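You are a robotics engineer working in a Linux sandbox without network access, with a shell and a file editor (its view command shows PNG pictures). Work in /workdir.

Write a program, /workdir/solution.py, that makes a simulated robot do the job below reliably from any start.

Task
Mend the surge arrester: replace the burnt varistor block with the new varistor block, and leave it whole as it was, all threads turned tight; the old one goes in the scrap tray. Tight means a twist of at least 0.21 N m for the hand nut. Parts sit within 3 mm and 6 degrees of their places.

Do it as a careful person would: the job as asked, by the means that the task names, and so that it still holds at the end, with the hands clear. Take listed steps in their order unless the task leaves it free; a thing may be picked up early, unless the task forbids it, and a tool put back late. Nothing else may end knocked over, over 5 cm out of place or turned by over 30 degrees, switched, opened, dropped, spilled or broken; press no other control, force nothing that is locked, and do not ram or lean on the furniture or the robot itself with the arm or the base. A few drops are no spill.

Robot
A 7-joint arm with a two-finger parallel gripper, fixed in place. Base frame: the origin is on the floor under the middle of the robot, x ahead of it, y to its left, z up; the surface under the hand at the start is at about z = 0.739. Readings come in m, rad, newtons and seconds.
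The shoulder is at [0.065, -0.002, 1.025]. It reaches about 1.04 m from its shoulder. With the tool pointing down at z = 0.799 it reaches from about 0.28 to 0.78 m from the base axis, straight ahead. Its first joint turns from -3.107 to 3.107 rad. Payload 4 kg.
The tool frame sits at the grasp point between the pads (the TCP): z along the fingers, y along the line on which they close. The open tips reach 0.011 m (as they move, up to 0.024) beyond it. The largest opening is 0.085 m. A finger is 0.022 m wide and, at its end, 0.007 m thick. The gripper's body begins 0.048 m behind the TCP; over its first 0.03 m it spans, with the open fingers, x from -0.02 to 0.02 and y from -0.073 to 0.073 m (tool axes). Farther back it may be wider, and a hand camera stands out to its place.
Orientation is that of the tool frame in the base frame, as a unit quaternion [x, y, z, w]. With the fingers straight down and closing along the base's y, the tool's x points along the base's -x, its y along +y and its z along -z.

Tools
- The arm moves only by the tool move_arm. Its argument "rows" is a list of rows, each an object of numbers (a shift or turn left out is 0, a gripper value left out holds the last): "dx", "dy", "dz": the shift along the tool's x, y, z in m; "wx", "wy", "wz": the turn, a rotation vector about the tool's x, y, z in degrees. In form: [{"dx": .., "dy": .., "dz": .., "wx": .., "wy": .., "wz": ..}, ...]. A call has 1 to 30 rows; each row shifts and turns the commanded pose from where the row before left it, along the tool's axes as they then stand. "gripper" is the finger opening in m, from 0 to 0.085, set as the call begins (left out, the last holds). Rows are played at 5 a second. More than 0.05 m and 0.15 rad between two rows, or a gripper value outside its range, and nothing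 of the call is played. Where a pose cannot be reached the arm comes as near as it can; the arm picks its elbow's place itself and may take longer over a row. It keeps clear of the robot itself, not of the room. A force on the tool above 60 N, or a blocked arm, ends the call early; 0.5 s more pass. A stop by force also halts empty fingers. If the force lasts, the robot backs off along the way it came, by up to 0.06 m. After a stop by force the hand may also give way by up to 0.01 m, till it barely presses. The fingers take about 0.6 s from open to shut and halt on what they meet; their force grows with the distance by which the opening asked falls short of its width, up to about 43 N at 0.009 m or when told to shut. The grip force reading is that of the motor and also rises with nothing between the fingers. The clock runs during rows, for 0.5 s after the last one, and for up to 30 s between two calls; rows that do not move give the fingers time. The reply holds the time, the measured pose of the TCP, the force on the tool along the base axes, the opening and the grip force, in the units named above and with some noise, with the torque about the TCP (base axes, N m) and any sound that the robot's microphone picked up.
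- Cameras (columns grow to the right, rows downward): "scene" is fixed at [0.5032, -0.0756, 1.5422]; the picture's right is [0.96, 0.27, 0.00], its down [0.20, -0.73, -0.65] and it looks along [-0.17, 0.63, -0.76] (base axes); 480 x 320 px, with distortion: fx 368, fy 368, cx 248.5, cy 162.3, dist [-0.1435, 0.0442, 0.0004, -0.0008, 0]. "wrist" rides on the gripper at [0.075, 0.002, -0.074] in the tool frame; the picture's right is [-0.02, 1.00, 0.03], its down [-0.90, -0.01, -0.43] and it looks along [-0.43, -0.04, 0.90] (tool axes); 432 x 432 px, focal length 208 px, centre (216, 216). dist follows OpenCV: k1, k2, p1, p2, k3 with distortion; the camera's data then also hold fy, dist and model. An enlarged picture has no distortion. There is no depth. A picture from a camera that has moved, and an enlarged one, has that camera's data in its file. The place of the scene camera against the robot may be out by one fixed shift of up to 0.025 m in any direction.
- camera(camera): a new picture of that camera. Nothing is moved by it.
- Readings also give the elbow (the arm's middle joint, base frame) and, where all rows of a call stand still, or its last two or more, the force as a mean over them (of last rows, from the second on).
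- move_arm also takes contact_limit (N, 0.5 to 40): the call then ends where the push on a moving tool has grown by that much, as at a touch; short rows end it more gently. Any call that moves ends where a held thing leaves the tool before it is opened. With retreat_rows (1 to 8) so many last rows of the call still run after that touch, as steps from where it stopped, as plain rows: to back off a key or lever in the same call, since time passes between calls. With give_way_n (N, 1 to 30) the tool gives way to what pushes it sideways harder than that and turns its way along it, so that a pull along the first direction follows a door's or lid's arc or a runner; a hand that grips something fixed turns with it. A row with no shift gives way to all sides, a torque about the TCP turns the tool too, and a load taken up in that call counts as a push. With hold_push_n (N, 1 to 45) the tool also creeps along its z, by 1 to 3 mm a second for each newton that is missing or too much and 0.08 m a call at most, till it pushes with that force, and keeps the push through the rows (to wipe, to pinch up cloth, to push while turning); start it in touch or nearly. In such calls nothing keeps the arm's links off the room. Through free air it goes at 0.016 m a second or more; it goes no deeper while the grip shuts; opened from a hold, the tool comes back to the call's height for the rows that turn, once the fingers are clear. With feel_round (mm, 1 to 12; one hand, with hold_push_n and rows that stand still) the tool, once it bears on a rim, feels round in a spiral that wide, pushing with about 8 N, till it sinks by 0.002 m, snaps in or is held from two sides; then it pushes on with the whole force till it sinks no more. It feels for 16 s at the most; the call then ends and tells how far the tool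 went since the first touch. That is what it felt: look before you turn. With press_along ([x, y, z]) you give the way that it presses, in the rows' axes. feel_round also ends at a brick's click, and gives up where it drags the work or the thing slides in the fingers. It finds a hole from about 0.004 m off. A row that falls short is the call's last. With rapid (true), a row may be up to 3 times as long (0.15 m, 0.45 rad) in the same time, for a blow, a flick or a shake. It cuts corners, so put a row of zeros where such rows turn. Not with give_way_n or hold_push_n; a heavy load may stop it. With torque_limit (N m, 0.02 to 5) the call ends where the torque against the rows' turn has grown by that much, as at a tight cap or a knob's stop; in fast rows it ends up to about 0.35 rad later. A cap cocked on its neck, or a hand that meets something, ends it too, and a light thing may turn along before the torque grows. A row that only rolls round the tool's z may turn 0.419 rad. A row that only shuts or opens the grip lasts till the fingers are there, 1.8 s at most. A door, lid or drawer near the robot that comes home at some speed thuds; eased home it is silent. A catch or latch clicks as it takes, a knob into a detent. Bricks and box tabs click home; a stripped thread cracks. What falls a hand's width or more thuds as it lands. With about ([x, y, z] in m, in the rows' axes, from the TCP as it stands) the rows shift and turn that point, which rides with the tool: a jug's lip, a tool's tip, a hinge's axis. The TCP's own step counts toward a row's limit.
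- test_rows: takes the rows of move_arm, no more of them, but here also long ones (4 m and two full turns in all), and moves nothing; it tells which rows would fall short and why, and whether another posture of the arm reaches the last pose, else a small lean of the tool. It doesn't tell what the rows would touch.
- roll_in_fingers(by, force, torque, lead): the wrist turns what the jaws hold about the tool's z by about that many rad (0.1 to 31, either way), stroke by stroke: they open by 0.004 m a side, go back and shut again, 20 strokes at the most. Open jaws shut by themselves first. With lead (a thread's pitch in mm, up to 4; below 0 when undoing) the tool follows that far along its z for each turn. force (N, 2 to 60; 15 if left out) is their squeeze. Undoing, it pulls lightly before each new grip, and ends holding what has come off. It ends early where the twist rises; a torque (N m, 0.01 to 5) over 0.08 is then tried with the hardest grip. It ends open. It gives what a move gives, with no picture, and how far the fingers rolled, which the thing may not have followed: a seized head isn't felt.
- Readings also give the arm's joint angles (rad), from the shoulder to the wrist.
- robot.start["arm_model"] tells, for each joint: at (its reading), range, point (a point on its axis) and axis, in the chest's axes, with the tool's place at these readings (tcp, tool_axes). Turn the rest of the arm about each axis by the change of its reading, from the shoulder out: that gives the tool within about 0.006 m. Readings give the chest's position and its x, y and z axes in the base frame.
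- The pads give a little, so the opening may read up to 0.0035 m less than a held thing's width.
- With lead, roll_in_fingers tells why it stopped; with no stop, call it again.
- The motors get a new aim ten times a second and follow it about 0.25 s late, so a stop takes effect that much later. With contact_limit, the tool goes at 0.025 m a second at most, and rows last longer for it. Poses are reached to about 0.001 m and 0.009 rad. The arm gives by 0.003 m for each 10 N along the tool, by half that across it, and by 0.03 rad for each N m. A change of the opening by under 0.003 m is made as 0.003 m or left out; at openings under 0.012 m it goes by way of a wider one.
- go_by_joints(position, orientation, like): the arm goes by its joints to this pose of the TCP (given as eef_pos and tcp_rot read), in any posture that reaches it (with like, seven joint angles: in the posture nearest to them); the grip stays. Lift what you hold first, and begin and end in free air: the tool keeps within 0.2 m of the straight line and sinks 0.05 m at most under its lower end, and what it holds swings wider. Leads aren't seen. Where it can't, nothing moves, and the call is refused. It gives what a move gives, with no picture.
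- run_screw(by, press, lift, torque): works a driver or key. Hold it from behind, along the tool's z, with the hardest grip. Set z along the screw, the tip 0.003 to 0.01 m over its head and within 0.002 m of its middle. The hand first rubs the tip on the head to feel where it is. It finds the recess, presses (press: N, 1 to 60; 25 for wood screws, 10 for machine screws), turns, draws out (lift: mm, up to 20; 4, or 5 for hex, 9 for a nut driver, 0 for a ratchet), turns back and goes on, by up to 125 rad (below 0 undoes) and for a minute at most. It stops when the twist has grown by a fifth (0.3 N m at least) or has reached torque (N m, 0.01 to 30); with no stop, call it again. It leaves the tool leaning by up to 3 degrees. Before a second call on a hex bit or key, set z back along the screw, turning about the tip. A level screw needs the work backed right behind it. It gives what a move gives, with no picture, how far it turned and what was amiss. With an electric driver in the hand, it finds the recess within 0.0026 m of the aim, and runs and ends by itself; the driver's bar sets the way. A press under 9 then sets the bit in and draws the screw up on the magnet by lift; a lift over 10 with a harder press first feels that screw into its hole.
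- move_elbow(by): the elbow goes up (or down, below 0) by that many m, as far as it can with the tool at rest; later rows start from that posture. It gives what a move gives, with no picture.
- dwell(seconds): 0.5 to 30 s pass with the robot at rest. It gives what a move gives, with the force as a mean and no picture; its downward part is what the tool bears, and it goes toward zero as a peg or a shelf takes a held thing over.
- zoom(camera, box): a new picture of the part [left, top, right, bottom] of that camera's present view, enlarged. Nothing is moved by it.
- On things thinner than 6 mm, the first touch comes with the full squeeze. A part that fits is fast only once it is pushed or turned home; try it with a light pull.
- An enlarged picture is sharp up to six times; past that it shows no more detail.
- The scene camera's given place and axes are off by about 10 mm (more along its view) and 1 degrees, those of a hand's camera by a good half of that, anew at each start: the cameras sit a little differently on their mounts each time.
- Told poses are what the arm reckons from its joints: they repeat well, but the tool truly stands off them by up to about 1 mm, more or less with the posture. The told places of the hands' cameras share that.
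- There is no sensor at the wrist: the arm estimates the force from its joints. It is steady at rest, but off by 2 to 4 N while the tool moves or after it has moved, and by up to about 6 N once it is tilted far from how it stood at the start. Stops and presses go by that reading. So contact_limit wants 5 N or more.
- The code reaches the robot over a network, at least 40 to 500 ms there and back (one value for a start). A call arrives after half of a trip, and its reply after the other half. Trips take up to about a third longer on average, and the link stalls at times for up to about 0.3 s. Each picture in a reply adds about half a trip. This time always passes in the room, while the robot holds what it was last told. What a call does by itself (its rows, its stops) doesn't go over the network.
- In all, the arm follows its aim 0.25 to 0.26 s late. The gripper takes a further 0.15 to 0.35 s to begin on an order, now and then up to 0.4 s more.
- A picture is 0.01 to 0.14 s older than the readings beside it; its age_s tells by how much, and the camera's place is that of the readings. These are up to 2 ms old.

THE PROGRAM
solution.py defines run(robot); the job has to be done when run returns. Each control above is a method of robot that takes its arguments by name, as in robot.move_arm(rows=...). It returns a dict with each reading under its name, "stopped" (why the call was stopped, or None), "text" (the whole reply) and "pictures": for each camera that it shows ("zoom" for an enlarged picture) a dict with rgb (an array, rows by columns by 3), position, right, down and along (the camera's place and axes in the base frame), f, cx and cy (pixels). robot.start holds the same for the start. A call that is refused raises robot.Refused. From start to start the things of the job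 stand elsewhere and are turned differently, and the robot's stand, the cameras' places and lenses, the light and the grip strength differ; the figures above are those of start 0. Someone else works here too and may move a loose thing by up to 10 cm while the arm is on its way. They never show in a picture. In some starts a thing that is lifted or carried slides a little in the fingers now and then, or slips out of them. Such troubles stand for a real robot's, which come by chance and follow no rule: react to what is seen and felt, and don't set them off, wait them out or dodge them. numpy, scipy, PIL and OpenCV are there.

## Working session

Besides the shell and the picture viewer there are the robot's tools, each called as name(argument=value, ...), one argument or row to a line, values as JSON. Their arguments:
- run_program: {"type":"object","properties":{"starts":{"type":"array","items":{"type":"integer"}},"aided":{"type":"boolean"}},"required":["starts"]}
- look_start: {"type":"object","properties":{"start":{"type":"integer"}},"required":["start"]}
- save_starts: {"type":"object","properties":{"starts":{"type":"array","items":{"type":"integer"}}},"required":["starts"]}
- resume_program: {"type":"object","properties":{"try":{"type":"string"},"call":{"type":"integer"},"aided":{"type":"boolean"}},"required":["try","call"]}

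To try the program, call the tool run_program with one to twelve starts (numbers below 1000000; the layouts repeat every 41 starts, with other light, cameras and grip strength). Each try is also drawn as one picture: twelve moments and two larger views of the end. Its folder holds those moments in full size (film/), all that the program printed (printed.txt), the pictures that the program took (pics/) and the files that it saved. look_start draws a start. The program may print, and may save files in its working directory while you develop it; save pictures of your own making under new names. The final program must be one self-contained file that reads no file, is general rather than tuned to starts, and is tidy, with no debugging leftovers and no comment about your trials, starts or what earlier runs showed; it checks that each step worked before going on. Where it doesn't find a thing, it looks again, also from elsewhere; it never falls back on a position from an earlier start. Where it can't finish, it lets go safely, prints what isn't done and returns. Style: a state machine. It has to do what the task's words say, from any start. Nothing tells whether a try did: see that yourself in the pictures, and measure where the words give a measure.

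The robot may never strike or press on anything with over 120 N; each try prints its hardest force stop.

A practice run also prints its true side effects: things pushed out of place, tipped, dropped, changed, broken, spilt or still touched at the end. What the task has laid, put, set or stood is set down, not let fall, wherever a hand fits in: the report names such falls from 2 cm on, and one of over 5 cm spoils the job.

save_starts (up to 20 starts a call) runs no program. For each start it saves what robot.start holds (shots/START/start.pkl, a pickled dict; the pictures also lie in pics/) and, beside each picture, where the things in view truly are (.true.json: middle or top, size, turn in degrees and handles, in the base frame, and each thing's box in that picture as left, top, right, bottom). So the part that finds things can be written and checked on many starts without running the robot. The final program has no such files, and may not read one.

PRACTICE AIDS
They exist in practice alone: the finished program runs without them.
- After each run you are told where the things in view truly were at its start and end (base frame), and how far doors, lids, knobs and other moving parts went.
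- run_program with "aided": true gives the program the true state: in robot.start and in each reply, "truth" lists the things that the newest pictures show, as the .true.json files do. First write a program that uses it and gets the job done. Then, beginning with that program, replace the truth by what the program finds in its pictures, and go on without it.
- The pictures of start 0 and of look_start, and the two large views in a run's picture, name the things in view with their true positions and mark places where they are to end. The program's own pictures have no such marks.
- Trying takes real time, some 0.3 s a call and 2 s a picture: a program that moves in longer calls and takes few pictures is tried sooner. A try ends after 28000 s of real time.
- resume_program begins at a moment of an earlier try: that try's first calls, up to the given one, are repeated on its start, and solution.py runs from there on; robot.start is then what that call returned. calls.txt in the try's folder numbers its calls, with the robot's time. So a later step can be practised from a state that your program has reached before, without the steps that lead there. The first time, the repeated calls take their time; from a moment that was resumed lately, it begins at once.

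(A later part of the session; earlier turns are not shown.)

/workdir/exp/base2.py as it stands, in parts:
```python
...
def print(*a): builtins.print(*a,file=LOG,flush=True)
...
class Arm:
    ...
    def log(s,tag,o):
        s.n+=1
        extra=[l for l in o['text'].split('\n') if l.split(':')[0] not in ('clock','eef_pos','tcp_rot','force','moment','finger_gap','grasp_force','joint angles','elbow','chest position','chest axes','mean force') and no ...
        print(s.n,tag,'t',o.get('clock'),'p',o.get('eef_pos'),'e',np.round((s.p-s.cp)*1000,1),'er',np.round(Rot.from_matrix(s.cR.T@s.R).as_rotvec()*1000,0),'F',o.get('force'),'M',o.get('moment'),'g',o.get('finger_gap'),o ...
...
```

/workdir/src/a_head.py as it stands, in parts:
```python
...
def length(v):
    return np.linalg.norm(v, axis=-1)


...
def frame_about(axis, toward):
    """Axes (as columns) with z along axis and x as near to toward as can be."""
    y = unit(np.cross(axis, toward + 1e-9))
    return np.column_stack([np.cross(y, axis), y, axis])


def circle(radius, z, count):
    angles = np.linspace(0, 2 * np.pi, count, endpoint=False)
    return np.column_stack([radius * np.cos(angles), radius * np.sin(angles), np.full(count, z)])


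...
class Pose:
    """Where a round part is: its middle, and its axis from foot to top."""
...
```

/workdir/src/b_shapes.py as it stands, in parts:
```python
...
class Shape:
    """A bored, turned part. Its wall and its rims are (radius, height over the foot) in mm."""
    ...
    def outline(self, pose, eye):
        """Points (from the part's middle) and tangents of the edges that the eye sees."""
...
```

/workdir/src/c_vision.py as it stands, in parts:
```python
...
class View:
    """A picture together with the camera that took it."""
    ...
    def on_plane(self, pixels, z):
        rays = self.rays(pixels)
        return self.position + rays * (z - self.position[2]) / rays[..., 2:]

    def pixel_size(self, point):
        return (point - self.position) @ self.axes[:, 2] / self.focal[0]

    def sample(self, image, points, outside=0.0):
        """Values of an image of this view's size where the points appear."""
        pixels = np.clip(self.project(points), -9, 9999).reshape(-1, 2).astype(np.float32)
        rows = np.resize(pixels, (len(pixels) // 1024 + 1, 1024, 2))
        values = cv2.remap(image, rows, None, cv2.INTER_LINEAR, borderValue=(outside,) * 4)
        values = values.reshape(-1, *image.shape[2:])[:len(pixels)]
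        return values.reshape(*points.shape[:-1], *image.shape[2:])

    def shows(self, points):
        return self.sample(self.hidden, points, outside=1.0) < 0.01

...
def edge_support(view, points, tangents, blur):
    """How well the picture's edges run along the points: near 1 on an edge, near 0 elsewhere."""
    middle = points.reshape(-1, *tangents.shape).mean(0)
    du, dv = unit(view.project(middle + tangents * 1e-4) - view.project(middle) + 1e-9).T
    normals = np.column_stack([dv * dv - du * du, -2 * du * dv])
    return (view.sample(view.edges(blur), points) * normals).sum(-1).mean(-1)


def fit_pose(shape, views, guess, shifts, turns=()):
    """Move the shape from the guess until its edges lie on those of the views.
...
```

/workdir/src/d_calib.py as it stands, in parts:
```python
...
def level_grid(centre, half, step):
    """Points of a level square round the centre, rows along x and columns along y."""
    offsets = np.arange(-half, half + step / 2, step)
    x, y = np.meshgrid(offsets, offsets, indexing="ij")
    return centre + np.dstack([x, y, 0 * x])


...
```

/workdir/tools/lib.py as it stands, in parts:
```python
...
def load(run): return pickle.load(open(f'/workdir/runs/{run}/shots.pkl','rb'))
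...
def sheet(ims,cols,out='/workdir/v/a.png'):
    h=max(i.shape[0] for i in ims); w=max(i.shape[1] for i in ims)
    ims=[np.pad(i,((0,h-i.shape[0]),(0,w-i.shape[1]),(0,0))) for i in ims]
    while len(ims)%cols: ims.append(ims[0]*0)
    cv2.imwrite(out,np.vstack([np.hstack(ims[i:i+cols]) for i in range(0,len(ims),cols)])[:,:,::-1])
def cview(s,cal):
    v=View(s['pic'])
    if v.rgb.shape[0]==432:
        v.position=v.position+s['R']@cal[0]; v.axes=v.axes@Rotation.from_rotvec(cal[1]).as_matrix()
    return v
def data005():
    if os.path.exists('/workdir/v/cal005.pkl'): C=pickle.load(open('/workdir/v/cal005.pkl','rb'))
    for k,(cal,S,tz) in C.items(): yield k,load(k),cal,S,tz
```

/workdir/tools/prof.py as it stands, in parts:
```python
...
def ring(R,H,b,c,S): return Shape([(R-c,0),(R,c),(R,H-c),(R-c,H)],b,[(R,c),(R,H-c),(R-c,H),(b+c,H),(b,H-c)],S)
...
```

View /workdir/v/a.png

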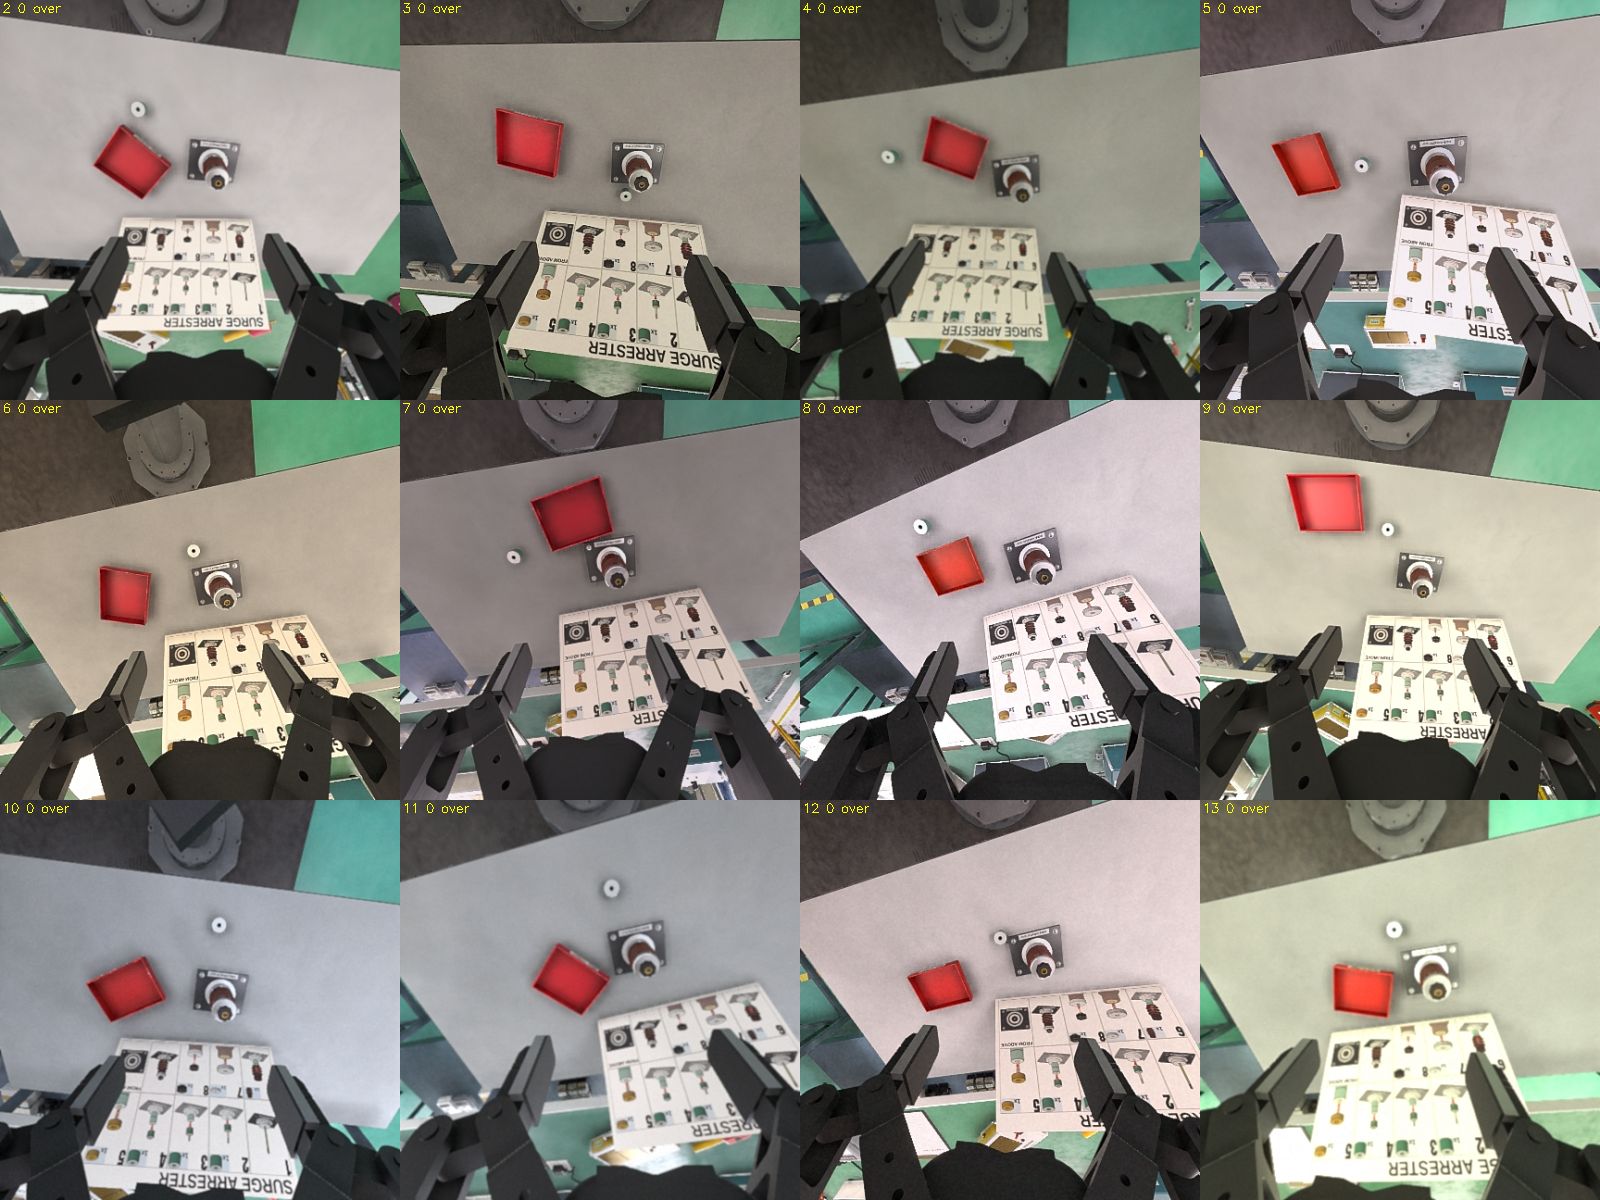

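View /workdir/v/b.png

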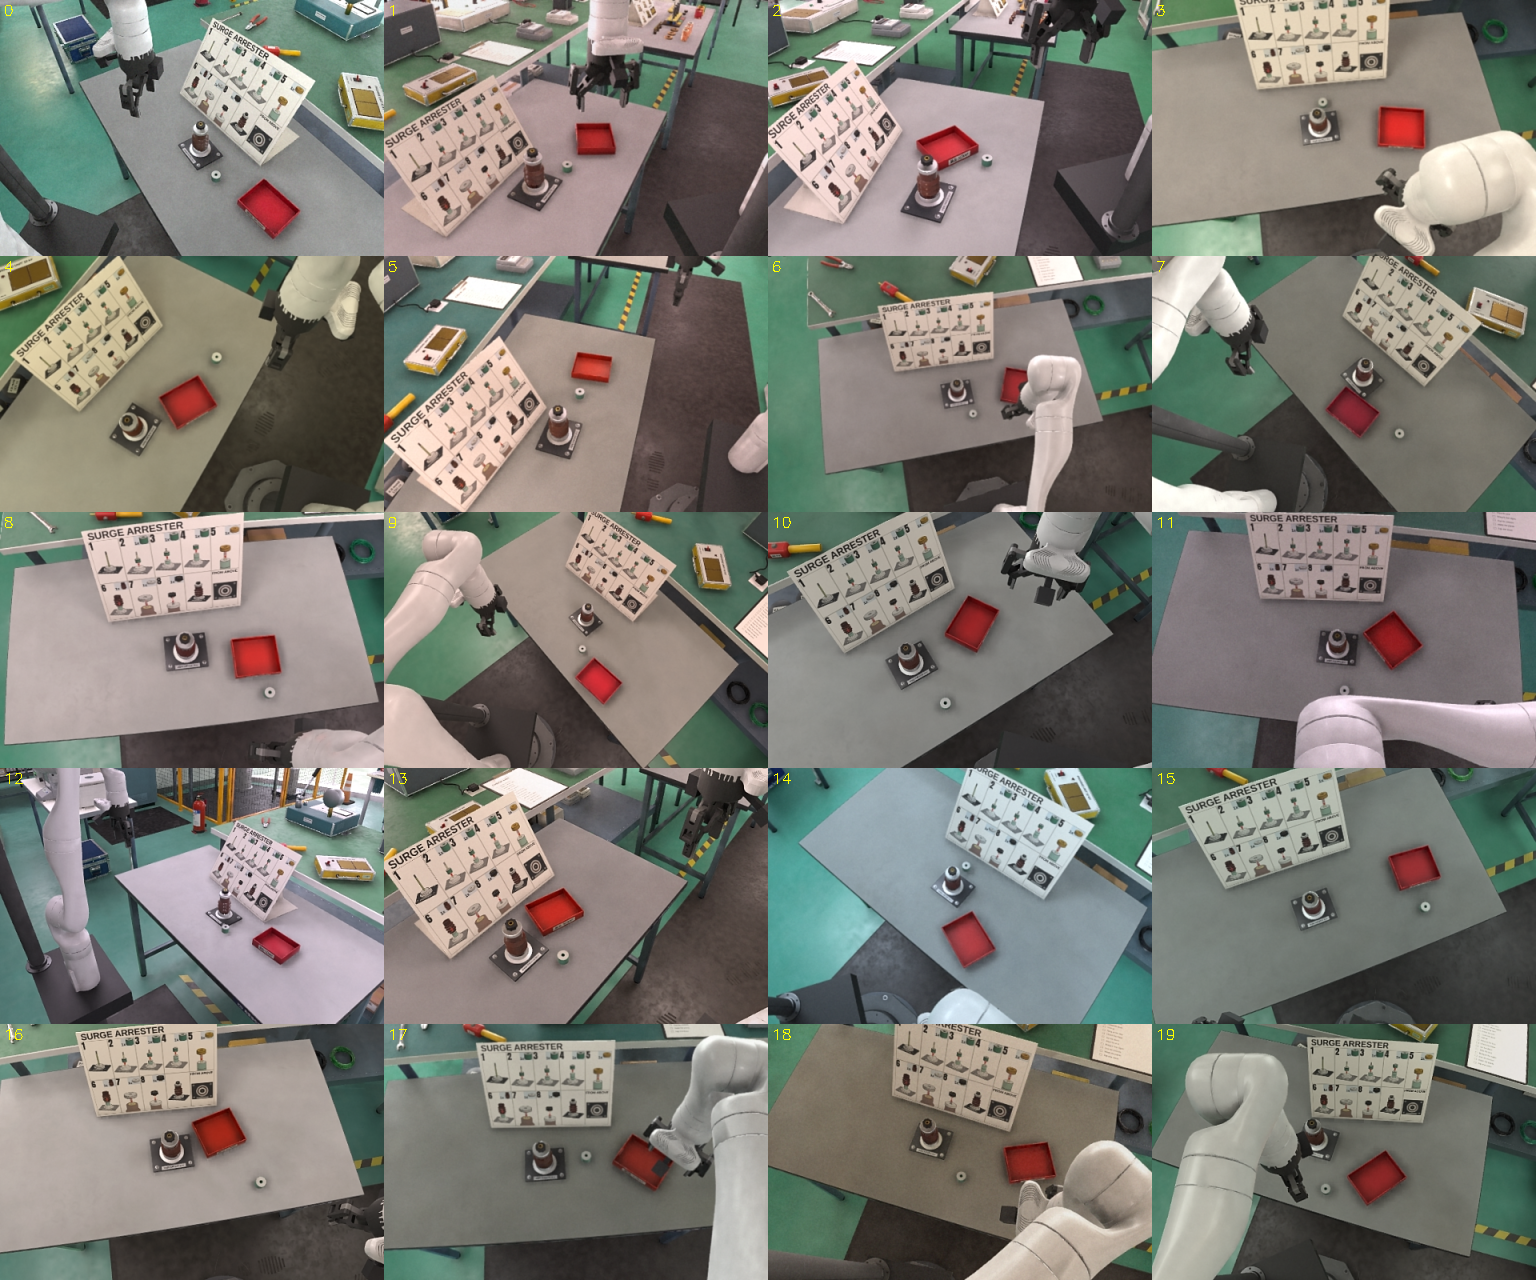

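```bash
cd /workdir && cat tools/cal1.py && python - <<'E'
import pickle,numpy as np,json,glob
np.set_printoptions(precision=2,suppress=True,linewidth=200)
for i in range(20):
    s=pickle.load(open(f'shots/{i}/start.pkl','rb')); P=s['pictures']['scene']
    T={t['name']:t for t in json.load(open(glob.glob(f'shots/{i}/pics/*scene.true.json')[0]))['things']}
    c=np.array(T['end plate']['centre']); a=np.array(P['position'])+np.array(P['along'])*(0.74-P['position'][2])/P['along'][2]
    p=np.array(s['eef_pos'])
    print(i,'eef r %.2f az %.2f z %.2f'%(np.hypot(p[0]-.06,p[1]),np.arctan2(p[1],p[0]-.06),p[2]),np.array(s['joint angles']),'arr r %.2f az %.2f'%(np.hypot(c[0]-.06,c[1]),np.arctan2(c[1],c[0]-.06)),'aim-arr',(a-c)[:2],s['chest position'])
print(s.keys()); print(s['arm_model'])
E
grep -o "^[0-9]* [a-z_]* .*q \[[^]]*\]" runs/005_start4/log.txt | sed 's/ t .* q / /' | awk 'NR%12==0' | head -30
```

```text
exec(open('/workdir/tools/lib.py').read())
C={}
for k in ['004_start0','004_start1']+[f'005_start{i}' for i in range(2,14)]:
    shots=load(k); T={t['name']:t for t in shots[0]['truth']+shots[3]['truth']}
    tz=T['varistor block']['foot_top_z'][0]; S=(T['end plate']['foot_top_z'][1]-tz)/0.12
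    N=np.array([*T['hand nut']['centre'][:2],T['hand nut']['foot_top_z'][1]])
    sg=[]
    for s in shots:
        if s['tag']=='cal':
            v=View(s['pic']); px=find_brass_ring(v,N,0.025)
            if px is None: print('miss',k)
            else: sg.append((s['R'],v,px))
    sh,tu,c,mis=calibrate(sg,N); C[k]=((sh,tu,c),S,tz)
    print(k,sh*1000,np.degrees(tu),(c-N)*1000,'%.2f S %.3f'%(mis*1000,S),T['porcelain housing']['size'],T['hand nut']['size'][::2])
pickle.dump(C,open('/workdir/v/cal005.pkl','wb'))
0 eef r 0.43 az 1.18 z 1.07 [ 1.16  0.3  -0.02  1.43  0.01  1.42  1.96] arr r 0.60 az 1.10 aim-arr [-0.01  0.06] [-0.0001, -0.0001, 1.0247]
1 eef r 0.44 az 1.24 z 1.06 [ 1.23  0.31 -0.01  1.45  0.    1.38  1.9 ] arr r 0.61 az 1.19 aim-arr [ 0.28 -0.15] [0.0001, 0.0002, 1.0249]
2 eef r 0.38 az 1.64 z 1.15 [ 1.64  0.14  0.01  1.36 -0.    1.63  1.5 ] arr r 0.59 az 1.39 aim-arr [ 0.33 -0.16] [0.0001, -0.0, 1.0249]
3 eef r 0.34 az 0.94 z 1.12 [ 0.9   0.06 -0.04  1.57  0.    1.51  2.2 ] arr r 0.67 az 1.12 aim-arr [ 0.07 -0.04] [0.0, 0.0001, 1.0248]
4 eef r 0.41 az -0.74 z 1.16 [-0.59  0.24  0.21  1.22 -0.05  1.69 -2.35] arr r 0.59 az -0.14 aim-arr [-0.11 -0.16] [-0.0, 0.0001, 1.0248]
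5 eef r 0.41 az -0.59 z 1.12 [-0.22  0.23  0.5   1.38 -0.11  1.55 -2.44] arr r 0.59 az 0.24 aim-arr [ 0.06 -0.19] [-0.0001, 0.0, 1.0249]
6 eef r 0.32 az -0.36 z 1.16 [-0.21  0.01  0.15  1.48  0.    1.65 -2.77] arr r 0.53 az 0.05 aim-arr [ 0.02 -0.02] [0.0, -0.0, 1.025]
7 eef r 0.37 az 1.54 z 1.16 [ 1.55  0.13  0.02  1.36 -0.    1.65  1.6 ] arr r 0.58 az 1.07 aim-arr [-0.08 -0.05] [-0.0, -0.0, 1.0247]
8 eef r 0.32 az -0.10 z 1.16 [ 1.86 -0.57  1.15  1.5   0.54  1.85  2.53] arr r 0.61 az 0.31 aim-arr [ 0.01 -0.03] [0.0001, -0.0001, 1.0248]
9 eef r 0.46 az 1.63 z 1.06 [ 1.68  0.36  0.08  1.38 -0.03  1.4   1.54] arr r 0.69 az 1.19 aim-arr [-0.08 -0.08] [0.0, -0.0, 1.0248]
10 eef r 0.41 az 0.69 z 1.13 [ 0.65  0.24 -0.04  1.32  0.01  1.59  2.44] arr r 0.56 az 1.19 aim-arr [ 0.11 -0.07] [-0.0, -0.0001, 1.0248]
11 eef r 0.40 az -0.15 z 1.07 [ 0.8   0.59  1.62  1.57 -0.59  1.59 -2.33] arr r 0.52 az 0.75 aim-arr [0.05 0.03] [0.0002, -0.0002, 1.0247]
12 eef r 0.39 az 0.68 z 1.08 [ 0.47  0.19 -0.27  1.55  0.05  1.41  2.4 ] arr r 0.60 az 0.00 aim-arr [0.04 0.19] [-0.0001, 0.0, 1.0247]
13 eef r 0.32 az -0.52 z 1.17 [-0.36  0.02  0.17  1.45 -0.    1.67 -2.61] arr r 0.58 az 0.21 aim-arr [ 0.07 -0.28] [-0.0001, 0.0001, 1.0246]
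14 eef r 0.41 az -0.08 z 1.07 [-0.91  0.67 -1.53  1.49  0.67  1.61  2.56] arr r 0.65 az 0.66 aim-arr [ 0.01 -0.06] [0.0, 0.0001, 1.0249]
15 eef r 0.43 az 1.58 z 1.08 [ 1.57  0.28 -0.    1.41  0.    1.45  1.57] arr r 0.58 az 0.91 aim-arr [ 0.07 -0.09] [0.0001, -0.0001, 1.0246]
16 eef r 0.32 az 0.09 z 1.14 [ 1.93 -0.46  1.24  1.57  0.44  1.71  2.48] arr r 0.64 az 0.84 aim-arr [ 0.04 -0.03] [-0.0, -0.0001, 1.0248]
17 eef r 0.50 az 0.26 z 1.06 [-0.18  0.6  -0.87  1.18  0.45  1.55  2.54] arr r 0.57 az 0.87 aim-arr [ 0.11 -0.07] [-0.0, 0.0001, 1.0248]
18 eef r 0.42 az 0.86 z 1.09 [ 0.81  0.26 -0.07  1.41  0.02  1.48  2.27] arr r 0.61 az 1.64 aim-arr [ 0.11 -0.02] [-0.0, -0.0, 1.0249]
19 eef r 0.34 az 1.09 z 1.13 [ 1.07  0.07 -0.01  1.51  0.    1.55  2.06] arr r 0.57 az 1.11 aim-arr [ 0.08 -0.12] [-0.0, 0.0001, 1.025]
dict_keys(['stopped', 'text', 'clock', 'eef_pos', 'tcp_rot', 'force', 'moment', 'finger_gap', 'grasp_force', 'joint angles', 'elbow', 'chest position', 'chest axes', 'pictures', 'arm_model'])
{'at': [1.07216, 0.07261, -0.01396, 1.51425, 0.0007, 1.55439, 2.05547], 'range': [[-3.05433, 3.05433], [-2.19911, 2.19911], [-3.05433, 3.05433], [0.03491, 2.53073], [-3.05433, 3.05433], [-2.04204, 2.04204], [-3.05433, 3.05433]], 'point': [[0.06, 0.0, -0.1284], [0.0647, -0.0026, 0.0], [0.0776, 0.0078, 0.2098], [0.0793, 0.0242, 0.4197], [0.1708, 0.2115, 0.4163], [0.22, 0.3053, 0.4146], [0.2198, 0.3055, 0.2472]], 'axis': [[0.0, 0.0, 1.0], [-0.8782, 0.4782, 0.0], [-0.0347, -0.0637, -0.9974], [-0.8848, 0.466, 0.001], [-0.4659, -0.8847, 0.0161], [-0.8848, 0.466, 0.0002], [0.0, -0.0005, 1.0]], 'slides': [False, False, False, False, False, False, False], 'tcp': [0.2198, 0.3056, 0.1051], 'tool_axes': [[-1.0, 0.0001, 0.0], [0.0001, 1.0, 0.0005], [0.0, 0.0005, -1.0]]}
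25 go [-0.483, 0.904, -0.771, 1.154, 0.604, 1.304, 2.264]
39 go [-0.339, 0.641, -0.67, 1.435, 0.405, 1.206, 2.318]
54 go [-0.045, 0.89, -0.618, 0.929, 0.468, 1.44, 2.396]
69 set [0.143, 1.03, -0.59, 1.011, 0.527, 1.232, 2.361]
83 descend [-0.384, 0.871, -0.511, 1.194, 0.417, 1.178, 2.377]
98 settle [-0.384, 0.827, -0.527, 1.131, 0.398, 1.279, 2.396]
114 go [-0.93, 0.86, -0.379, 1.358, 0.346, 0.986, 2.396]
129 insert [-0.393, 0.894, -0.524, 1.222, 0.443, 1.134, 2.354]
145 carry [-0.396, 0.82, -0.559, 1.115, 0.407, 1.307, 2.389]
161 settle [0.145, 1.035, -0.597, 1.0, 0.532, 1.244, 2.361]
175 go [-0.405, 0.796, -0.569, 1.211, 0.414, 1.248, 2.353]
192 settle [-0.396, 0.833, -0.552, 1.133, 0.414, 1.279, 2.386]
207 settle [-0.202, 0.838, -0.415, 1.635, 0.445, 0.763, 1.791]
221 go [-0.155, 0.737, -0.024, 1.152, 0.012, 1.234, 0.115]
```

```bash
cd /workdir && cat > src/e_finding.py <<'E'
# ---------------------------------------------------------------- finding things

def find_arrester(view, centre, half):
    """The foot of the closed arrester in a level square: a brown body on a white flange on a dark base."""
    places = level_grid(centre, half, 4 * MM).reshape(-1, 3)
    places = places[view.shows(places)]
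    if not len(places):
        return None
    toward = np.arctan2(*(view.position - places).T[1::-1])
    logs = np.log(view.rgb + 8)
    light, red = logs.mean(2), logs[..., 0] - logs[..., 1]

    def arc(image, radius, z, span, rank):
        angles = toward[:, None] + np.linspace(-span, span, 9)
        points = places[:, None] + np.dstack([radius * np.cos(angles), radius * np.sin(angles), z + 0 * angles]) * MM
        return np.sort(view.sample(image, points), axis=1)[:, rank]

    base = arc(light, 46, 7, 1.9, 5)
    cues = [arc(light, 32, 14, 1.6, 2) - base,
            1.5 * (arc(light, 90, 0, 1.9, 4) - base),
            3.0 * (arc(red, 23, 70, 0.8, 2) - arc(red, 32, 14, 1.6, 4)),
            arc(light, 32, 14, 1.6, 2) - arc(light, 23, 70, 0.8, 5)]
    scores = np.prod(np.clip(cues, 0, 1.2), axis=0) ** 0.25
    return places[scores.argmax()], scores, places
E
cat > tools/t1.py <<'E'
exec(open('/workdir/tools/lib.py').read())
import json,time
def test(name,P,c,cen,half):
    t=time.time(); p,s,pl=find_arrester(View(P),cen,half); far=length((pl-c)[:,:2])>0.05
    print(name,'err',(p-c)[:2]*1000,'%.2f other %.2f  %.1fs'%(s.max(),s[far].max(),time.time()-t))
for i in range(20):
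    s=pickle.load(open(f'shots/{i}/start.pkl','rb')); P=s['pictures']['scene']
    T={t['name']:t for t in json.load(open(glob.glob(f'shots/{i}/pics/*scene.true.json')[0]))['things']}
    c=np.array(T['end plate']['centre']); v=View(P)
    test(f'scene{i}',P,c,v.on_plane(v.centre,0.739),0.55)
for k,shots,cal,S,tz in data005():
    v=View(shots[0]['pic']); test(k,shots[0]['pic'],cal[2],v.on_plane(v.centre,0.739),0.5)
E
python tools/t1.py
```

```text
scene0 err [-518.25 -397.77] 0.75 other 0.75  0.6s
scene1 err [-2.58 16.46] 0.84 other 0.79  0.5s
scene2 err [35.99  9.32] 0.83 other 0.71  0.5s
scene3 err [12.53 21.71] 0.89 other 0.21  0.4s
scene4 err [-3.51 19.93] 1.16 other 0.29  0.4s
scene5 err [-4.59 31.92] 1.01 other 0.51  0.4s
scene6 err [2.82 5.42] 1.04 other 0.20  0.5s
scene7 err [12.23 -5.04] 0.81 other 0.49  0.4s
scene8 err [-31.08 -15.93] 1.05 other 0.42  0.4s
scene9 err [-24.26  -1.65] 0.74 other 0.26  0.5s
scene10 err [-11.15  23.23] 1.08 other 0.57  0.4s
scene11 err [ 0.62 15.94] 0.95 other 0.50  0.4s
scene12 err [41.41  8.33] 0.75 other 0.53  0.5s
scene13 err [11.49  7.  ] 1.00 other 0.27  0.5s
scene14 err [ 12.74 -23.21] 0.53 other 0.36  0.5s
scene15 err [-11.15 -26.97] 0.94 other 0.36  0.4s
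scene16 err [-6.94 28.67] 1.12 other 0.29  0.4s
scene17 err [ -0.24 -14.38] 0.83 other 0.37  0.4s
scene18 err [-13.15   2.02] 0.94 other 0.36  0.4s
scene19 err [-16.15 -13.62] 1.04 other 0.51  0.4s
004_start0 err [0.5  8.98] 0.77 other 0.29  0.3s
004_start1 err [0.81 2.62] 0.74 other 0.40  0.3s
005_start2 err [-1.25 -2.26] 0.89 other 0.35  0.3s
005_start3 err [8.48 0.1 ] 0.74 other 0.45  0.3s
005_start4 err [ 2.16 -5.23] 1.03 other 0.43  0.3s
005_start5 err [-1.21  1.75] 0.79 other 0.61  0.3s
005_start6 err [ 2.99 -0.44] 1.05 other 0.57  0.3s
005_start7 err [7.89 0.8 ] 0.97 other 0.56  0.3s
005_start8 err [-1.9   3.43] 0.98 other 0.68  0.3s
005_start9 err [-1.22 10.75] 0.85 other 0.37  0.3s
005_start10 err [ 2.99 12.22] 0.82 other 0.30  0.3s
005_start11 err [-4.19  1.09] 0.86 other 0.52  0.3s
005_start12 err [-4.49 -5.92] 0.94 other 0.18  0.3s
005_start13 err [-1.65  3.22] 0.72 other 0.40  0.3s
```

```bash
cd /workdir && cat >> src/b_shapes.py <<'E'
def washer(radius, height, chamfer, scale):
    wall = [(radius - chamfer, 0), (radius, chamfer), (radius, height - chamfer), (radius - chamfer, height)]
    rims = [(radius, chamfer), (radius - chamfer, height), (4.6 + chamfer, height)]
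    return Shape(wall, 4.6, rims, scale)


def make_shapes(scale):
    ribs = [(r, z + up) for z in (14, 30.5, 47) for r, up in ((21.2, -2.1), (27.5, -2), (27.5, 0.5), (21.2, 9))]
    return {
        "block": washer(15.15, 22.7, 0.6, scale),
        "disc": washer(15.15, 11.4, 0.7, scale),
        "plate": washer(23.7, 11.4, 1.05, scale),
        "housing": Shape([(21.2, 0), *ribs, (21.2, 78.7), (20.6, 79.3)], 16.6,
                         [(20.6, 79.3), (16.6, 79), (27.5, 47), (27.5, 30.5), (27.5, 14)], scale, width=42.4),
        "nut": Shape([(7.5, 0), (7.5, 4), (12.8, 4.1), (12.8, 16), (12, 17.2)], 4.1,
                     [(5.7, 17.6), (4.2, 17.6), (12.8, 16), (12.8, 4.1)], scale)}


E
cat > tools/t2.py <<'E'
exec(open('/workdir/tools/lib.py').read())
K={'varistor block':'block','burnt varistor block':'block','pressure disc':'disc','end plate':'plate','porcelain housing':'housing','hand nut':'nut'}
R={};ims=[]
for k,shots,cal,S,tz in data005():
    # scale from the plate
    vs=[cview(s,cal) for s in shots if s['tag']=='cal'][3:]
    out=[]
    p=Pose(cal[2]-UP*0.0233*1.04)
    for sc in np.arange(0.92,1.17,0.01):
        q,score=fit_pose(make_shapes(sc)['plate'],vs[:3],Pose(cal[2]-UP*0.0233*sc),np.eye(3)*0.0007); out.append((score,sc,q.centre-cal[2]))
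    b=max(out,key=lambda o:o[0]); T={t['name']:t for t in shots[0]['truth']+shots[3]['truth']}
    print(k,'S %.3f fit %.2f'%(S,b[1]),b[2]*1000/[1,1,b[1]],np.array([o[0] for o in out if abs(o[1]-b[1])<0.035]),T['end plate']['size'][0],T['porcelain housing']['size'],flush=True)
E
time python tools/t2.py
```

```text
004_start0 S 1.000 fit 1.00 [  0.17   0.38 -23.97] [0.27 0.33 0.34 0.34 0.32 0.29 0.27] 0.048 [0.055, 0.055, 0.079]
004_start1 S 1.033 fit 1.03 [ -0.05   0.   -24.31] [0.21 0.24 0.29 0.31 0.29 0.28 0.25] 0.049 [0.057, 0.057, 0.082]
005_start2 S 1.017 fit 1.01 [  0.07  -0.09 -25.19] [0.23 0.24 0.28 0.28 0.28 0.27 0.26] 0.048 [0.056, 0.056, 0.081]
005_start3 S 0.975 fit 0.97 [  0.16  -0.07 -23.11] [0.23 0.29 0.34 0.38 0.35 0.34 0.31] 0.046 [0.053, 0.053, 0.077]
005_start4 S 1.033 fit 1.03 [ -0.11   0.22 -24.44] [0.23 0.24 0.3  0.35 0.33 0.3  0.3 ] 0.049 [0.057, 0.057, 0.082]
005_start5 S 1.108 fit 1.10 [ -0.07  -0.   -22.9 ] [0.19 0.23 0.27 0.32 0.3  0.31 0.3 ] 0.053 [0.061, 0.061, 0.088]
005_start6 S 1.067 fit 1.06 [  0.14  -0.2  -23.31] [0.24 0.3  0.34 0.37 0.36 0.34 0.32] 0.051 [0.058, 0.058, 0.085]
005_start7 S 1.083 fit 1.09 [  0.53  -0.28 -23.04] [0.28 0.33 0.34 0.35 0.31 0.28 0.28] 0.052 [0.059, 0.059, 0.086]
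005_start8 S 1.092 fit 1.08 [ -0.08   0.15 -22.83] [0.22 0.26 0.3  0.35 0.33 0.29 0.28] 0.052 [0.06, 0.06, 0.086]
005_start9 S 0.983 fit 0.98 [  0.16  -0.07 -23.67] [0.25 0.31 0.38 0.4  0.36 0.35 0.32] 0.047 [0.054, 0.054, 0.078]
005_start10 S 1.000 fit 1.01 [  0.65  -0.47 -23.05] [0.28 0.34 0.35 0.35 0.32 0.3  0.28] 0.048 [0.055, 0.055, 0.08]
005_start11 S 0.992 fit 0.99 [  0.07   0.06 -23.27] [0.2  0.24 0.3  0.31 0.3  0.29 0.27] 0.047 [0.054, 0.054, 0.079]
005_start12 S 0.992 fit 0.98 [  0.07   0.23 -23.24] [0.2  0.23 0.29 0.34 0.32 0.32 0.28] 0.047 [0.054, 0.054, 0.079]
005_start13 S 1.092 fit 1.09 [  0.06  -0.15 -23.03] [0.22 0.27 0.33 0.34 0.32 0.31 0.29] 0.052 [0.06, 0.06, 0.087]
real	1m48.804s
user	1m49.250s
sys	0m2.691s
```

```bash
cd /workdir && cat >> src/d_calib.py <<'E'
def measure_plate(views, ring):
    """The parts' size against the nominal one, and the middle of the end plate under the brass ring."""
    def support(scale):
        plate, pose = make_shapes(scale)["plate"], Pose(ring - UP * 23.2 * MM * scale)
        places = pose.centre + UP * np.arange(-3, 1, 0.1)[:, None] * MM
        scores = 0
        for view in views:
            points, tangents = plate.outline(pose, view.position)
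            scores = scores + edge_support(view, places[:, None] + points, tangents, 0.25 * MM / view.pixel_size(ring))
        return scores.max() / len(views), scale, places[scores.argmax()]

    return max(map(support, np.arange(0.85, 1.22, 0.0025)), key=lambda found: found[0])


E
cat > tools/t2.py <<'E'
exec(open('/workdir/tools/lib.py').read())
K={'varistor block':'block','burnt varistor block':'block','pressure disc':'disc','end plate':'plate','porcelain housing':'housing','hand nut':'nut'}
R={};ims=[];C={}
for k,shots,cal,S,tz in data005():
    vs=[cview(s,cal) for s in shots if s['tag']=='cal'][1:]
    sc,S2,c=measure_plate(vs,cal[2]); tz2=c[2]-0.1143*S2
    print(k,'S %.3f fit %.4f %.2f'%(S,S2,sc),(c-cal[2])[2]*1000/S2,'table err %.1f'%((tz2-tz)*1000),flush=True)
    C[k]=(cal,S2,tz2)
    SH=make_shapes(S2)
    for s in shots:
        w,_,name=s['tag'].partition(' ')
        if w not in('held','table'): continue
        c=[t for t in s['truth'] if t['name']==name]
        if not c: continue
        t=min(c,key=lambda t:length(np.array(t['centre'])-s['p']))
        if t['tilt']>1 or length((t['centre']-s['p'])[:2])>0.01: continue
        v=cview(s,cal); sh=SH[K[name]]
        p,sc=fit_pose(sh,[v],Pose(np.array(t['centre'])),np.eye(3)*0.003,[s['R'][:,1]*0.05] if w=='held' else [])
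        R.setdefault((w,name),[]).append([*((p.centre-t['centre']-(cal[2]-[*[x for x in shots[0]['truth'] if x['name']=='hand nut'][0]['centre'][:2],cal[2][2]]))@s['R']*1000),np.degrees(p.axis@s['R'][:,0]),sc])
pickle.dump(C,open('/workdir/v/cal005b.pkl','wb'))
for k,v in R.items(): v=np.array(v); print(k,len(v),'mean',v.mean(0),'sd',v.std(0),'min',v.min(0),'max',v.max(0))
E
time python tools/t2.py
```

```text
004_start0 S 1.000 fit 0.9925 0.46 -23.804534005037784 table err 1.5
004_start1 S 1.033 fit 1.0300 0.39 -24.462135922330074 table err 1.0
005_start2 S 1.017 fit 1.0075 0.39 -25.582133995037157 table err 1.7
005_start3 S 0.975 fit 0.9675 0.44 -22.889922480620214 table err 1.1
005_start4 S 1.033 fit 1.0325 0.42 -24.555932203389805 table err 0.8
005_start5 S 1.108 fit 1.1025 0.40 -22.83718820861682 table err 1.7
005_start6 S 1.067 fit 1.0575 0.45 -23.01087470449179 table err 1.5
005_start7 S 1.083 fit 1.0800 0.41 -22.737037037036952 table err 1.5
005_start8 S 1.092 fit 1.0825 0.41 -23.01524249422632 table err 0.5
005_start9 S 0.983 fit 0.9775 0.47 -23.506905370844 table err 1.1
005_start10 S 1.000 fit 0.9925 0.43 -22.897732997481093 table err 1.7
005_start11 S 0.992 fit 0.9850 0.42 -23.301522842639635 table err 1.2
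005_start12 S 0.992 fit 0.9825 0.43 -23.301781170483498 table err 1.5
005_start13 S 1.092 fit 1.0875 0.44 -22.924137931034494 table err 0.4
('held', 'hand nut') 42 mean [-0.63  0.06  0.27 -1.56  0.63] sd [1.44 0.35 1.32 1.5  0.03] min [-2.73 -0.51 -2.59 -4.55  0.55] max [2.64 0.77 2.23 0.26 0.68]
('held', 'end plate') 48 mean [-0.06 -0.04 -0.83 -0.85  0.74] sd [0.5  0.39 0.51 0.27 0.07] min [-1.12 -0.93 -1.79 -1.46  0.61] max [ 1.02  0.67  0.34 -0.27  0.85]
('held', 'porcelain housing') 47 mean [ 0.13 -0.02 -1.18 -0.26  0.55] sd [0.44 0.46 0.48 0.32 0.04] min [-0.82 -0.91 -2.05 -1.39  0.48] max [ 1.14  0.98 -0.11  0.17  0.64]
('held', 'pressure disc') 48 mean [ 0.39  0.01 -1.17 -0.1   0.81] sd [0.47 0.4  0.43 0.62 0.06] min [-0.65 -0.71 -2.   -2.73  0.68] max [ 1.42  1.07 -0.06  0.5   0.93]
('held', 'burnt varistor block') 24 mean [ 0.13 -0.01 -0.93  0.64  0.72] sd [0.57 0.53 0.47 0.28 0.07] min [-0.99 -0.67 -1.65  0.08  0.51] max [ 1.33  1.82 -0.06  1.13  0.83]
('held', 'varistor block') 55 mean [ 0.23  0.03 -0.99 -0.3   0.78] sd [0.51 0.37 0.35 0.2  0.04] min [-0.98 -0.8  -1.79 -1.02  0.67] max [ 1.41  0.74 -0.07  0.09  0.88]
('table', 'varistor block') 20 mean [ 0.49 -0.02 -1.58 -0.02  0.74] sd [0.53 0.4  0.33 0.22 0.04] min [-0.64 -0.79 -2.32 -0.81  0.65] max [ 1.67  0.83 -1.01  0.22  0.83]
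('table', 'pressure disc') 13 mean [ 0.45 -0.09 -1.8  -0.07  0.8 ] sd [0.43 0.26 0.98 0.38 0.09] min [-0.31 -0.59 -3.73 -1.26  0.53] max [ 1.1   0.28 -0.23  0.32  0.87]
('table', 'end plate') 10 mean [-0.1  -0.03 -0.57 -0.04  0.66] sd [0.4  0.24 0.42 0.33 0.05] min [-0.81 -0.34 -1.14 -0.76  0.58] max [0.59 0.44 0.32 0.34 0.75]
('table', 'hand nut') 10 mean [ 1.09  0.24 -1.89  0.13  0.52] sd [2.21 0.51 2.58 0.14 0.03] min [-1.24 -0.41 -5.2  -0.12  0.46] max [4.26 1.22 0.89 0.34 0.55]
('table', 'porcelain housing') 9 mean [ 0.05  0.02 -1.5  -0.06  0.62] sd [0.4  0.36 0.64 0.35 0.04] min [-0.75 -0.8  -2.55 -0.97  0.56] max [ 0.5   0.5  -0.22  0.24  0.69]
real	1m9.511s
user	1m10.243s
sys	0m0.892s
```

```bash
cd /workdir && sed -i 's/washer(23.7, 11.4, 1.05, scale)/washer(23.55, 11.4, 1.05, scale)/' src/b_shapes.py && cat > tools/t3.py <<'E'
exec(open('/workdir/tools/lib.py').read())
ims=[];im2=[]
for k,shots,cal,S,tz in data005():
    if k.split('start')[1] not in ('6','8','12','9'): continue
    s=[s for s in shots if s['tag']=='held hand nut'][0]; v=cview(s,cal)
    ims.append(v.rgb.astype(np.uint8)[:400,:400])
    s=[s for s in shots if s['tag']=='cal'][5]; v=cview(s,cal)
    g=level_grid(cal[2]-UP*0.0004,0.02*S,0.0001*S)
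    a=v.sample(v.rgb,g); a=np.ascontiguousarray((255*(a/255)**0.5).astype(np.uint8))
    for r in (110,135): cv2.circle(a,(200,200),r,(0,255,255),1)
    im2.append(a[:400,:400])
sheet([(255*(i/255)**0.55).astype(np.uint8) for i in ims]+im2,4)
E
python tools/t3.py
```

```text
(no output)
```

View /workdir/v/a.png

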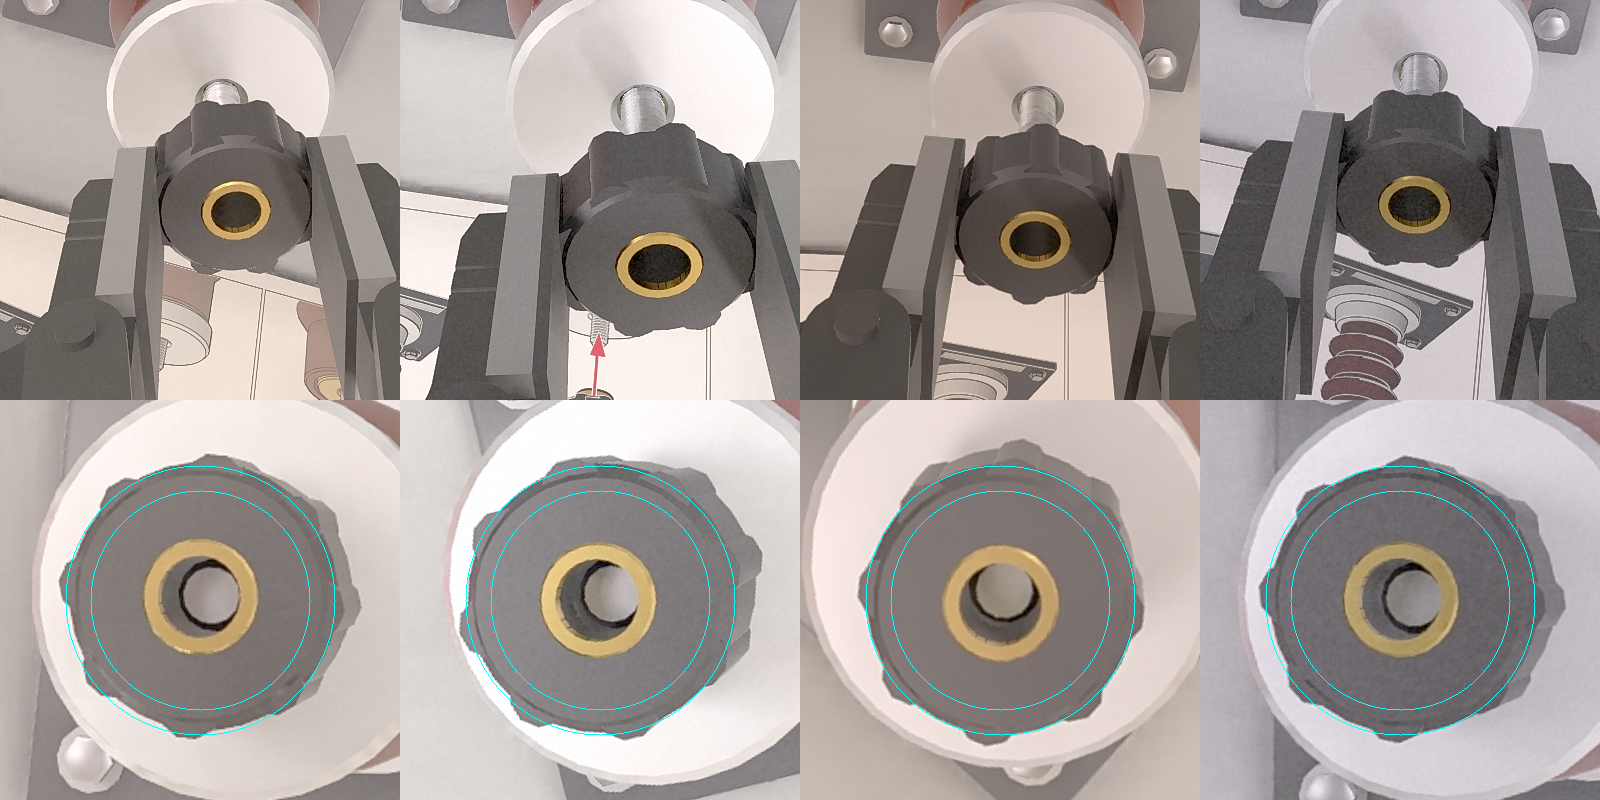

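```bash
cd /workdir && cat > tools/t3.py <<'E'
exec(open('/workdir/tools/lib.py').read())
from scipy.signal import find_peaks
r=np.arange(3,16,0.05); A={}
for k,shots,cal,S,tz in data005():
    vs=[cview(s,cal) for s in shots if s['tag']=='cal'][1:]
    sc,S,c=measure_plate(vs,cal[2])
    for z in (0,-0.4,-1.6):
      for nm,an in (('near',np.linspace(-1,1,15)),('side',np.array([1.3,1.45,1.57,1.7,1.8,-1.3,-1.45,-1.57,-1.7,-1.8])),('far',np.pi+np.linspace(-1,1,15))):
        a=0
        for v in vs[2:]:
            d=np.c_[np.cos(an),np.sin(an),0*an]@frame_about(UP,v.position-cal[2]).T
            a=a+edge_support(v,cal[2]+(r[:,None,None]*d+z*UP)*S*MM,np.cross(UP,d),1)/5
        A[z,nm]=A.get((z,nm),0)+a/14
        if z==0 and nm=='side': print(k,'%.3f'%S,[(round(float(r[q]),2)) for q in find_peaks(a,0.3)[0]])
for k,a in A.items(): print(k,[(round(float(r[q]),2),round(float(a[q]),2)) for q in find_peaks(a,0.1)[0]])
E
python tools/t3.py
```

```text
004_start0 0.997 [4.0, 5.65, 12.15, 12.65, 13.1, 13.2, 13.35, 14.05]
004_start1 1.037 [4.0, 5.7, 12.15, 13.35, 14.1]
005_start2 1.012 [4.05, 5.65, 12.1, 12.25, 12.65, 14.15]
005_start3 0.972 [4.1, 5.65, 12.15, 13.5]
005_start4 1.037 [4.0, 5.65, 12.15, 14.2]
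005_start5 1.110 [4.1, 5.65, 12.25, 13.4]
005_start6 1.065 [4.05, 5.6, 12.15]
005_start7 1.087 [4.0, 5.65, 12.1, 14.1]
005_start8 1.090 [4.1, 5.6, 12.15, 12.7]
005_start9 0.982 [4.05, 5.65, 12.1, 12.75, 14.05]
005_start10 1.000 [4.05, 5.75, 13.4]
005_start11 0.992 [4.0, 5.8, 13.35]
005_start12 0.987 [4.05, 5.65, 12.2, 14.2]
005_start13 1.095 [4.0, 5.65, 12.15, 14.2]
(0, 'near') [(3.9, 0.81), (5.75, 0.83), (12.2, 0.37), (13.0, 0.17), (14.4, 0.23)]
(0, 'side') [(4.05, 0.78), (5.65, 0.75), (12.15, 0.41), (12.7, 0.26), (13.4, 0.28), (14.1, 0.27)]
(0, 'far') [(3.5, 0.29), (4.25, 0.8), (5.75, 0.86), (12.35, 0.36), (13.75, 0.22)]
(-0.4, 'near') [(3.65, 0.71), (5.55, 0.81), (11.95, 0.37), (12.8, 0.19), (14.15, 0.26)]
(-0.4, 'side') [(4.0, 0.7), (5.7, 0.72), (12.2, 0.41), (12.7, 0.26), (13.45, 0.31), (14.15, 0.28)]
(-0.4, 'far') [(4.5, 0.7), (6.0, 0.78), (12.75, 0.38), (14.1, 0.24)]
(-1.6, 'near') [(4.8, 0.56), (11.4, 0.24), (12.15, 0.18), (13.55, 0.35)]
(-1.6, 'side') [(3.95, 0.34), (5.65, 0.5), (12.35, 0.32), (13.65, 0.37), (14.25, 0.31)]
(-1.6, 'far') [(4.65, 0.54), (6.55, 0.47), (13.65, 0.41), (14.9, 0.23)]
```

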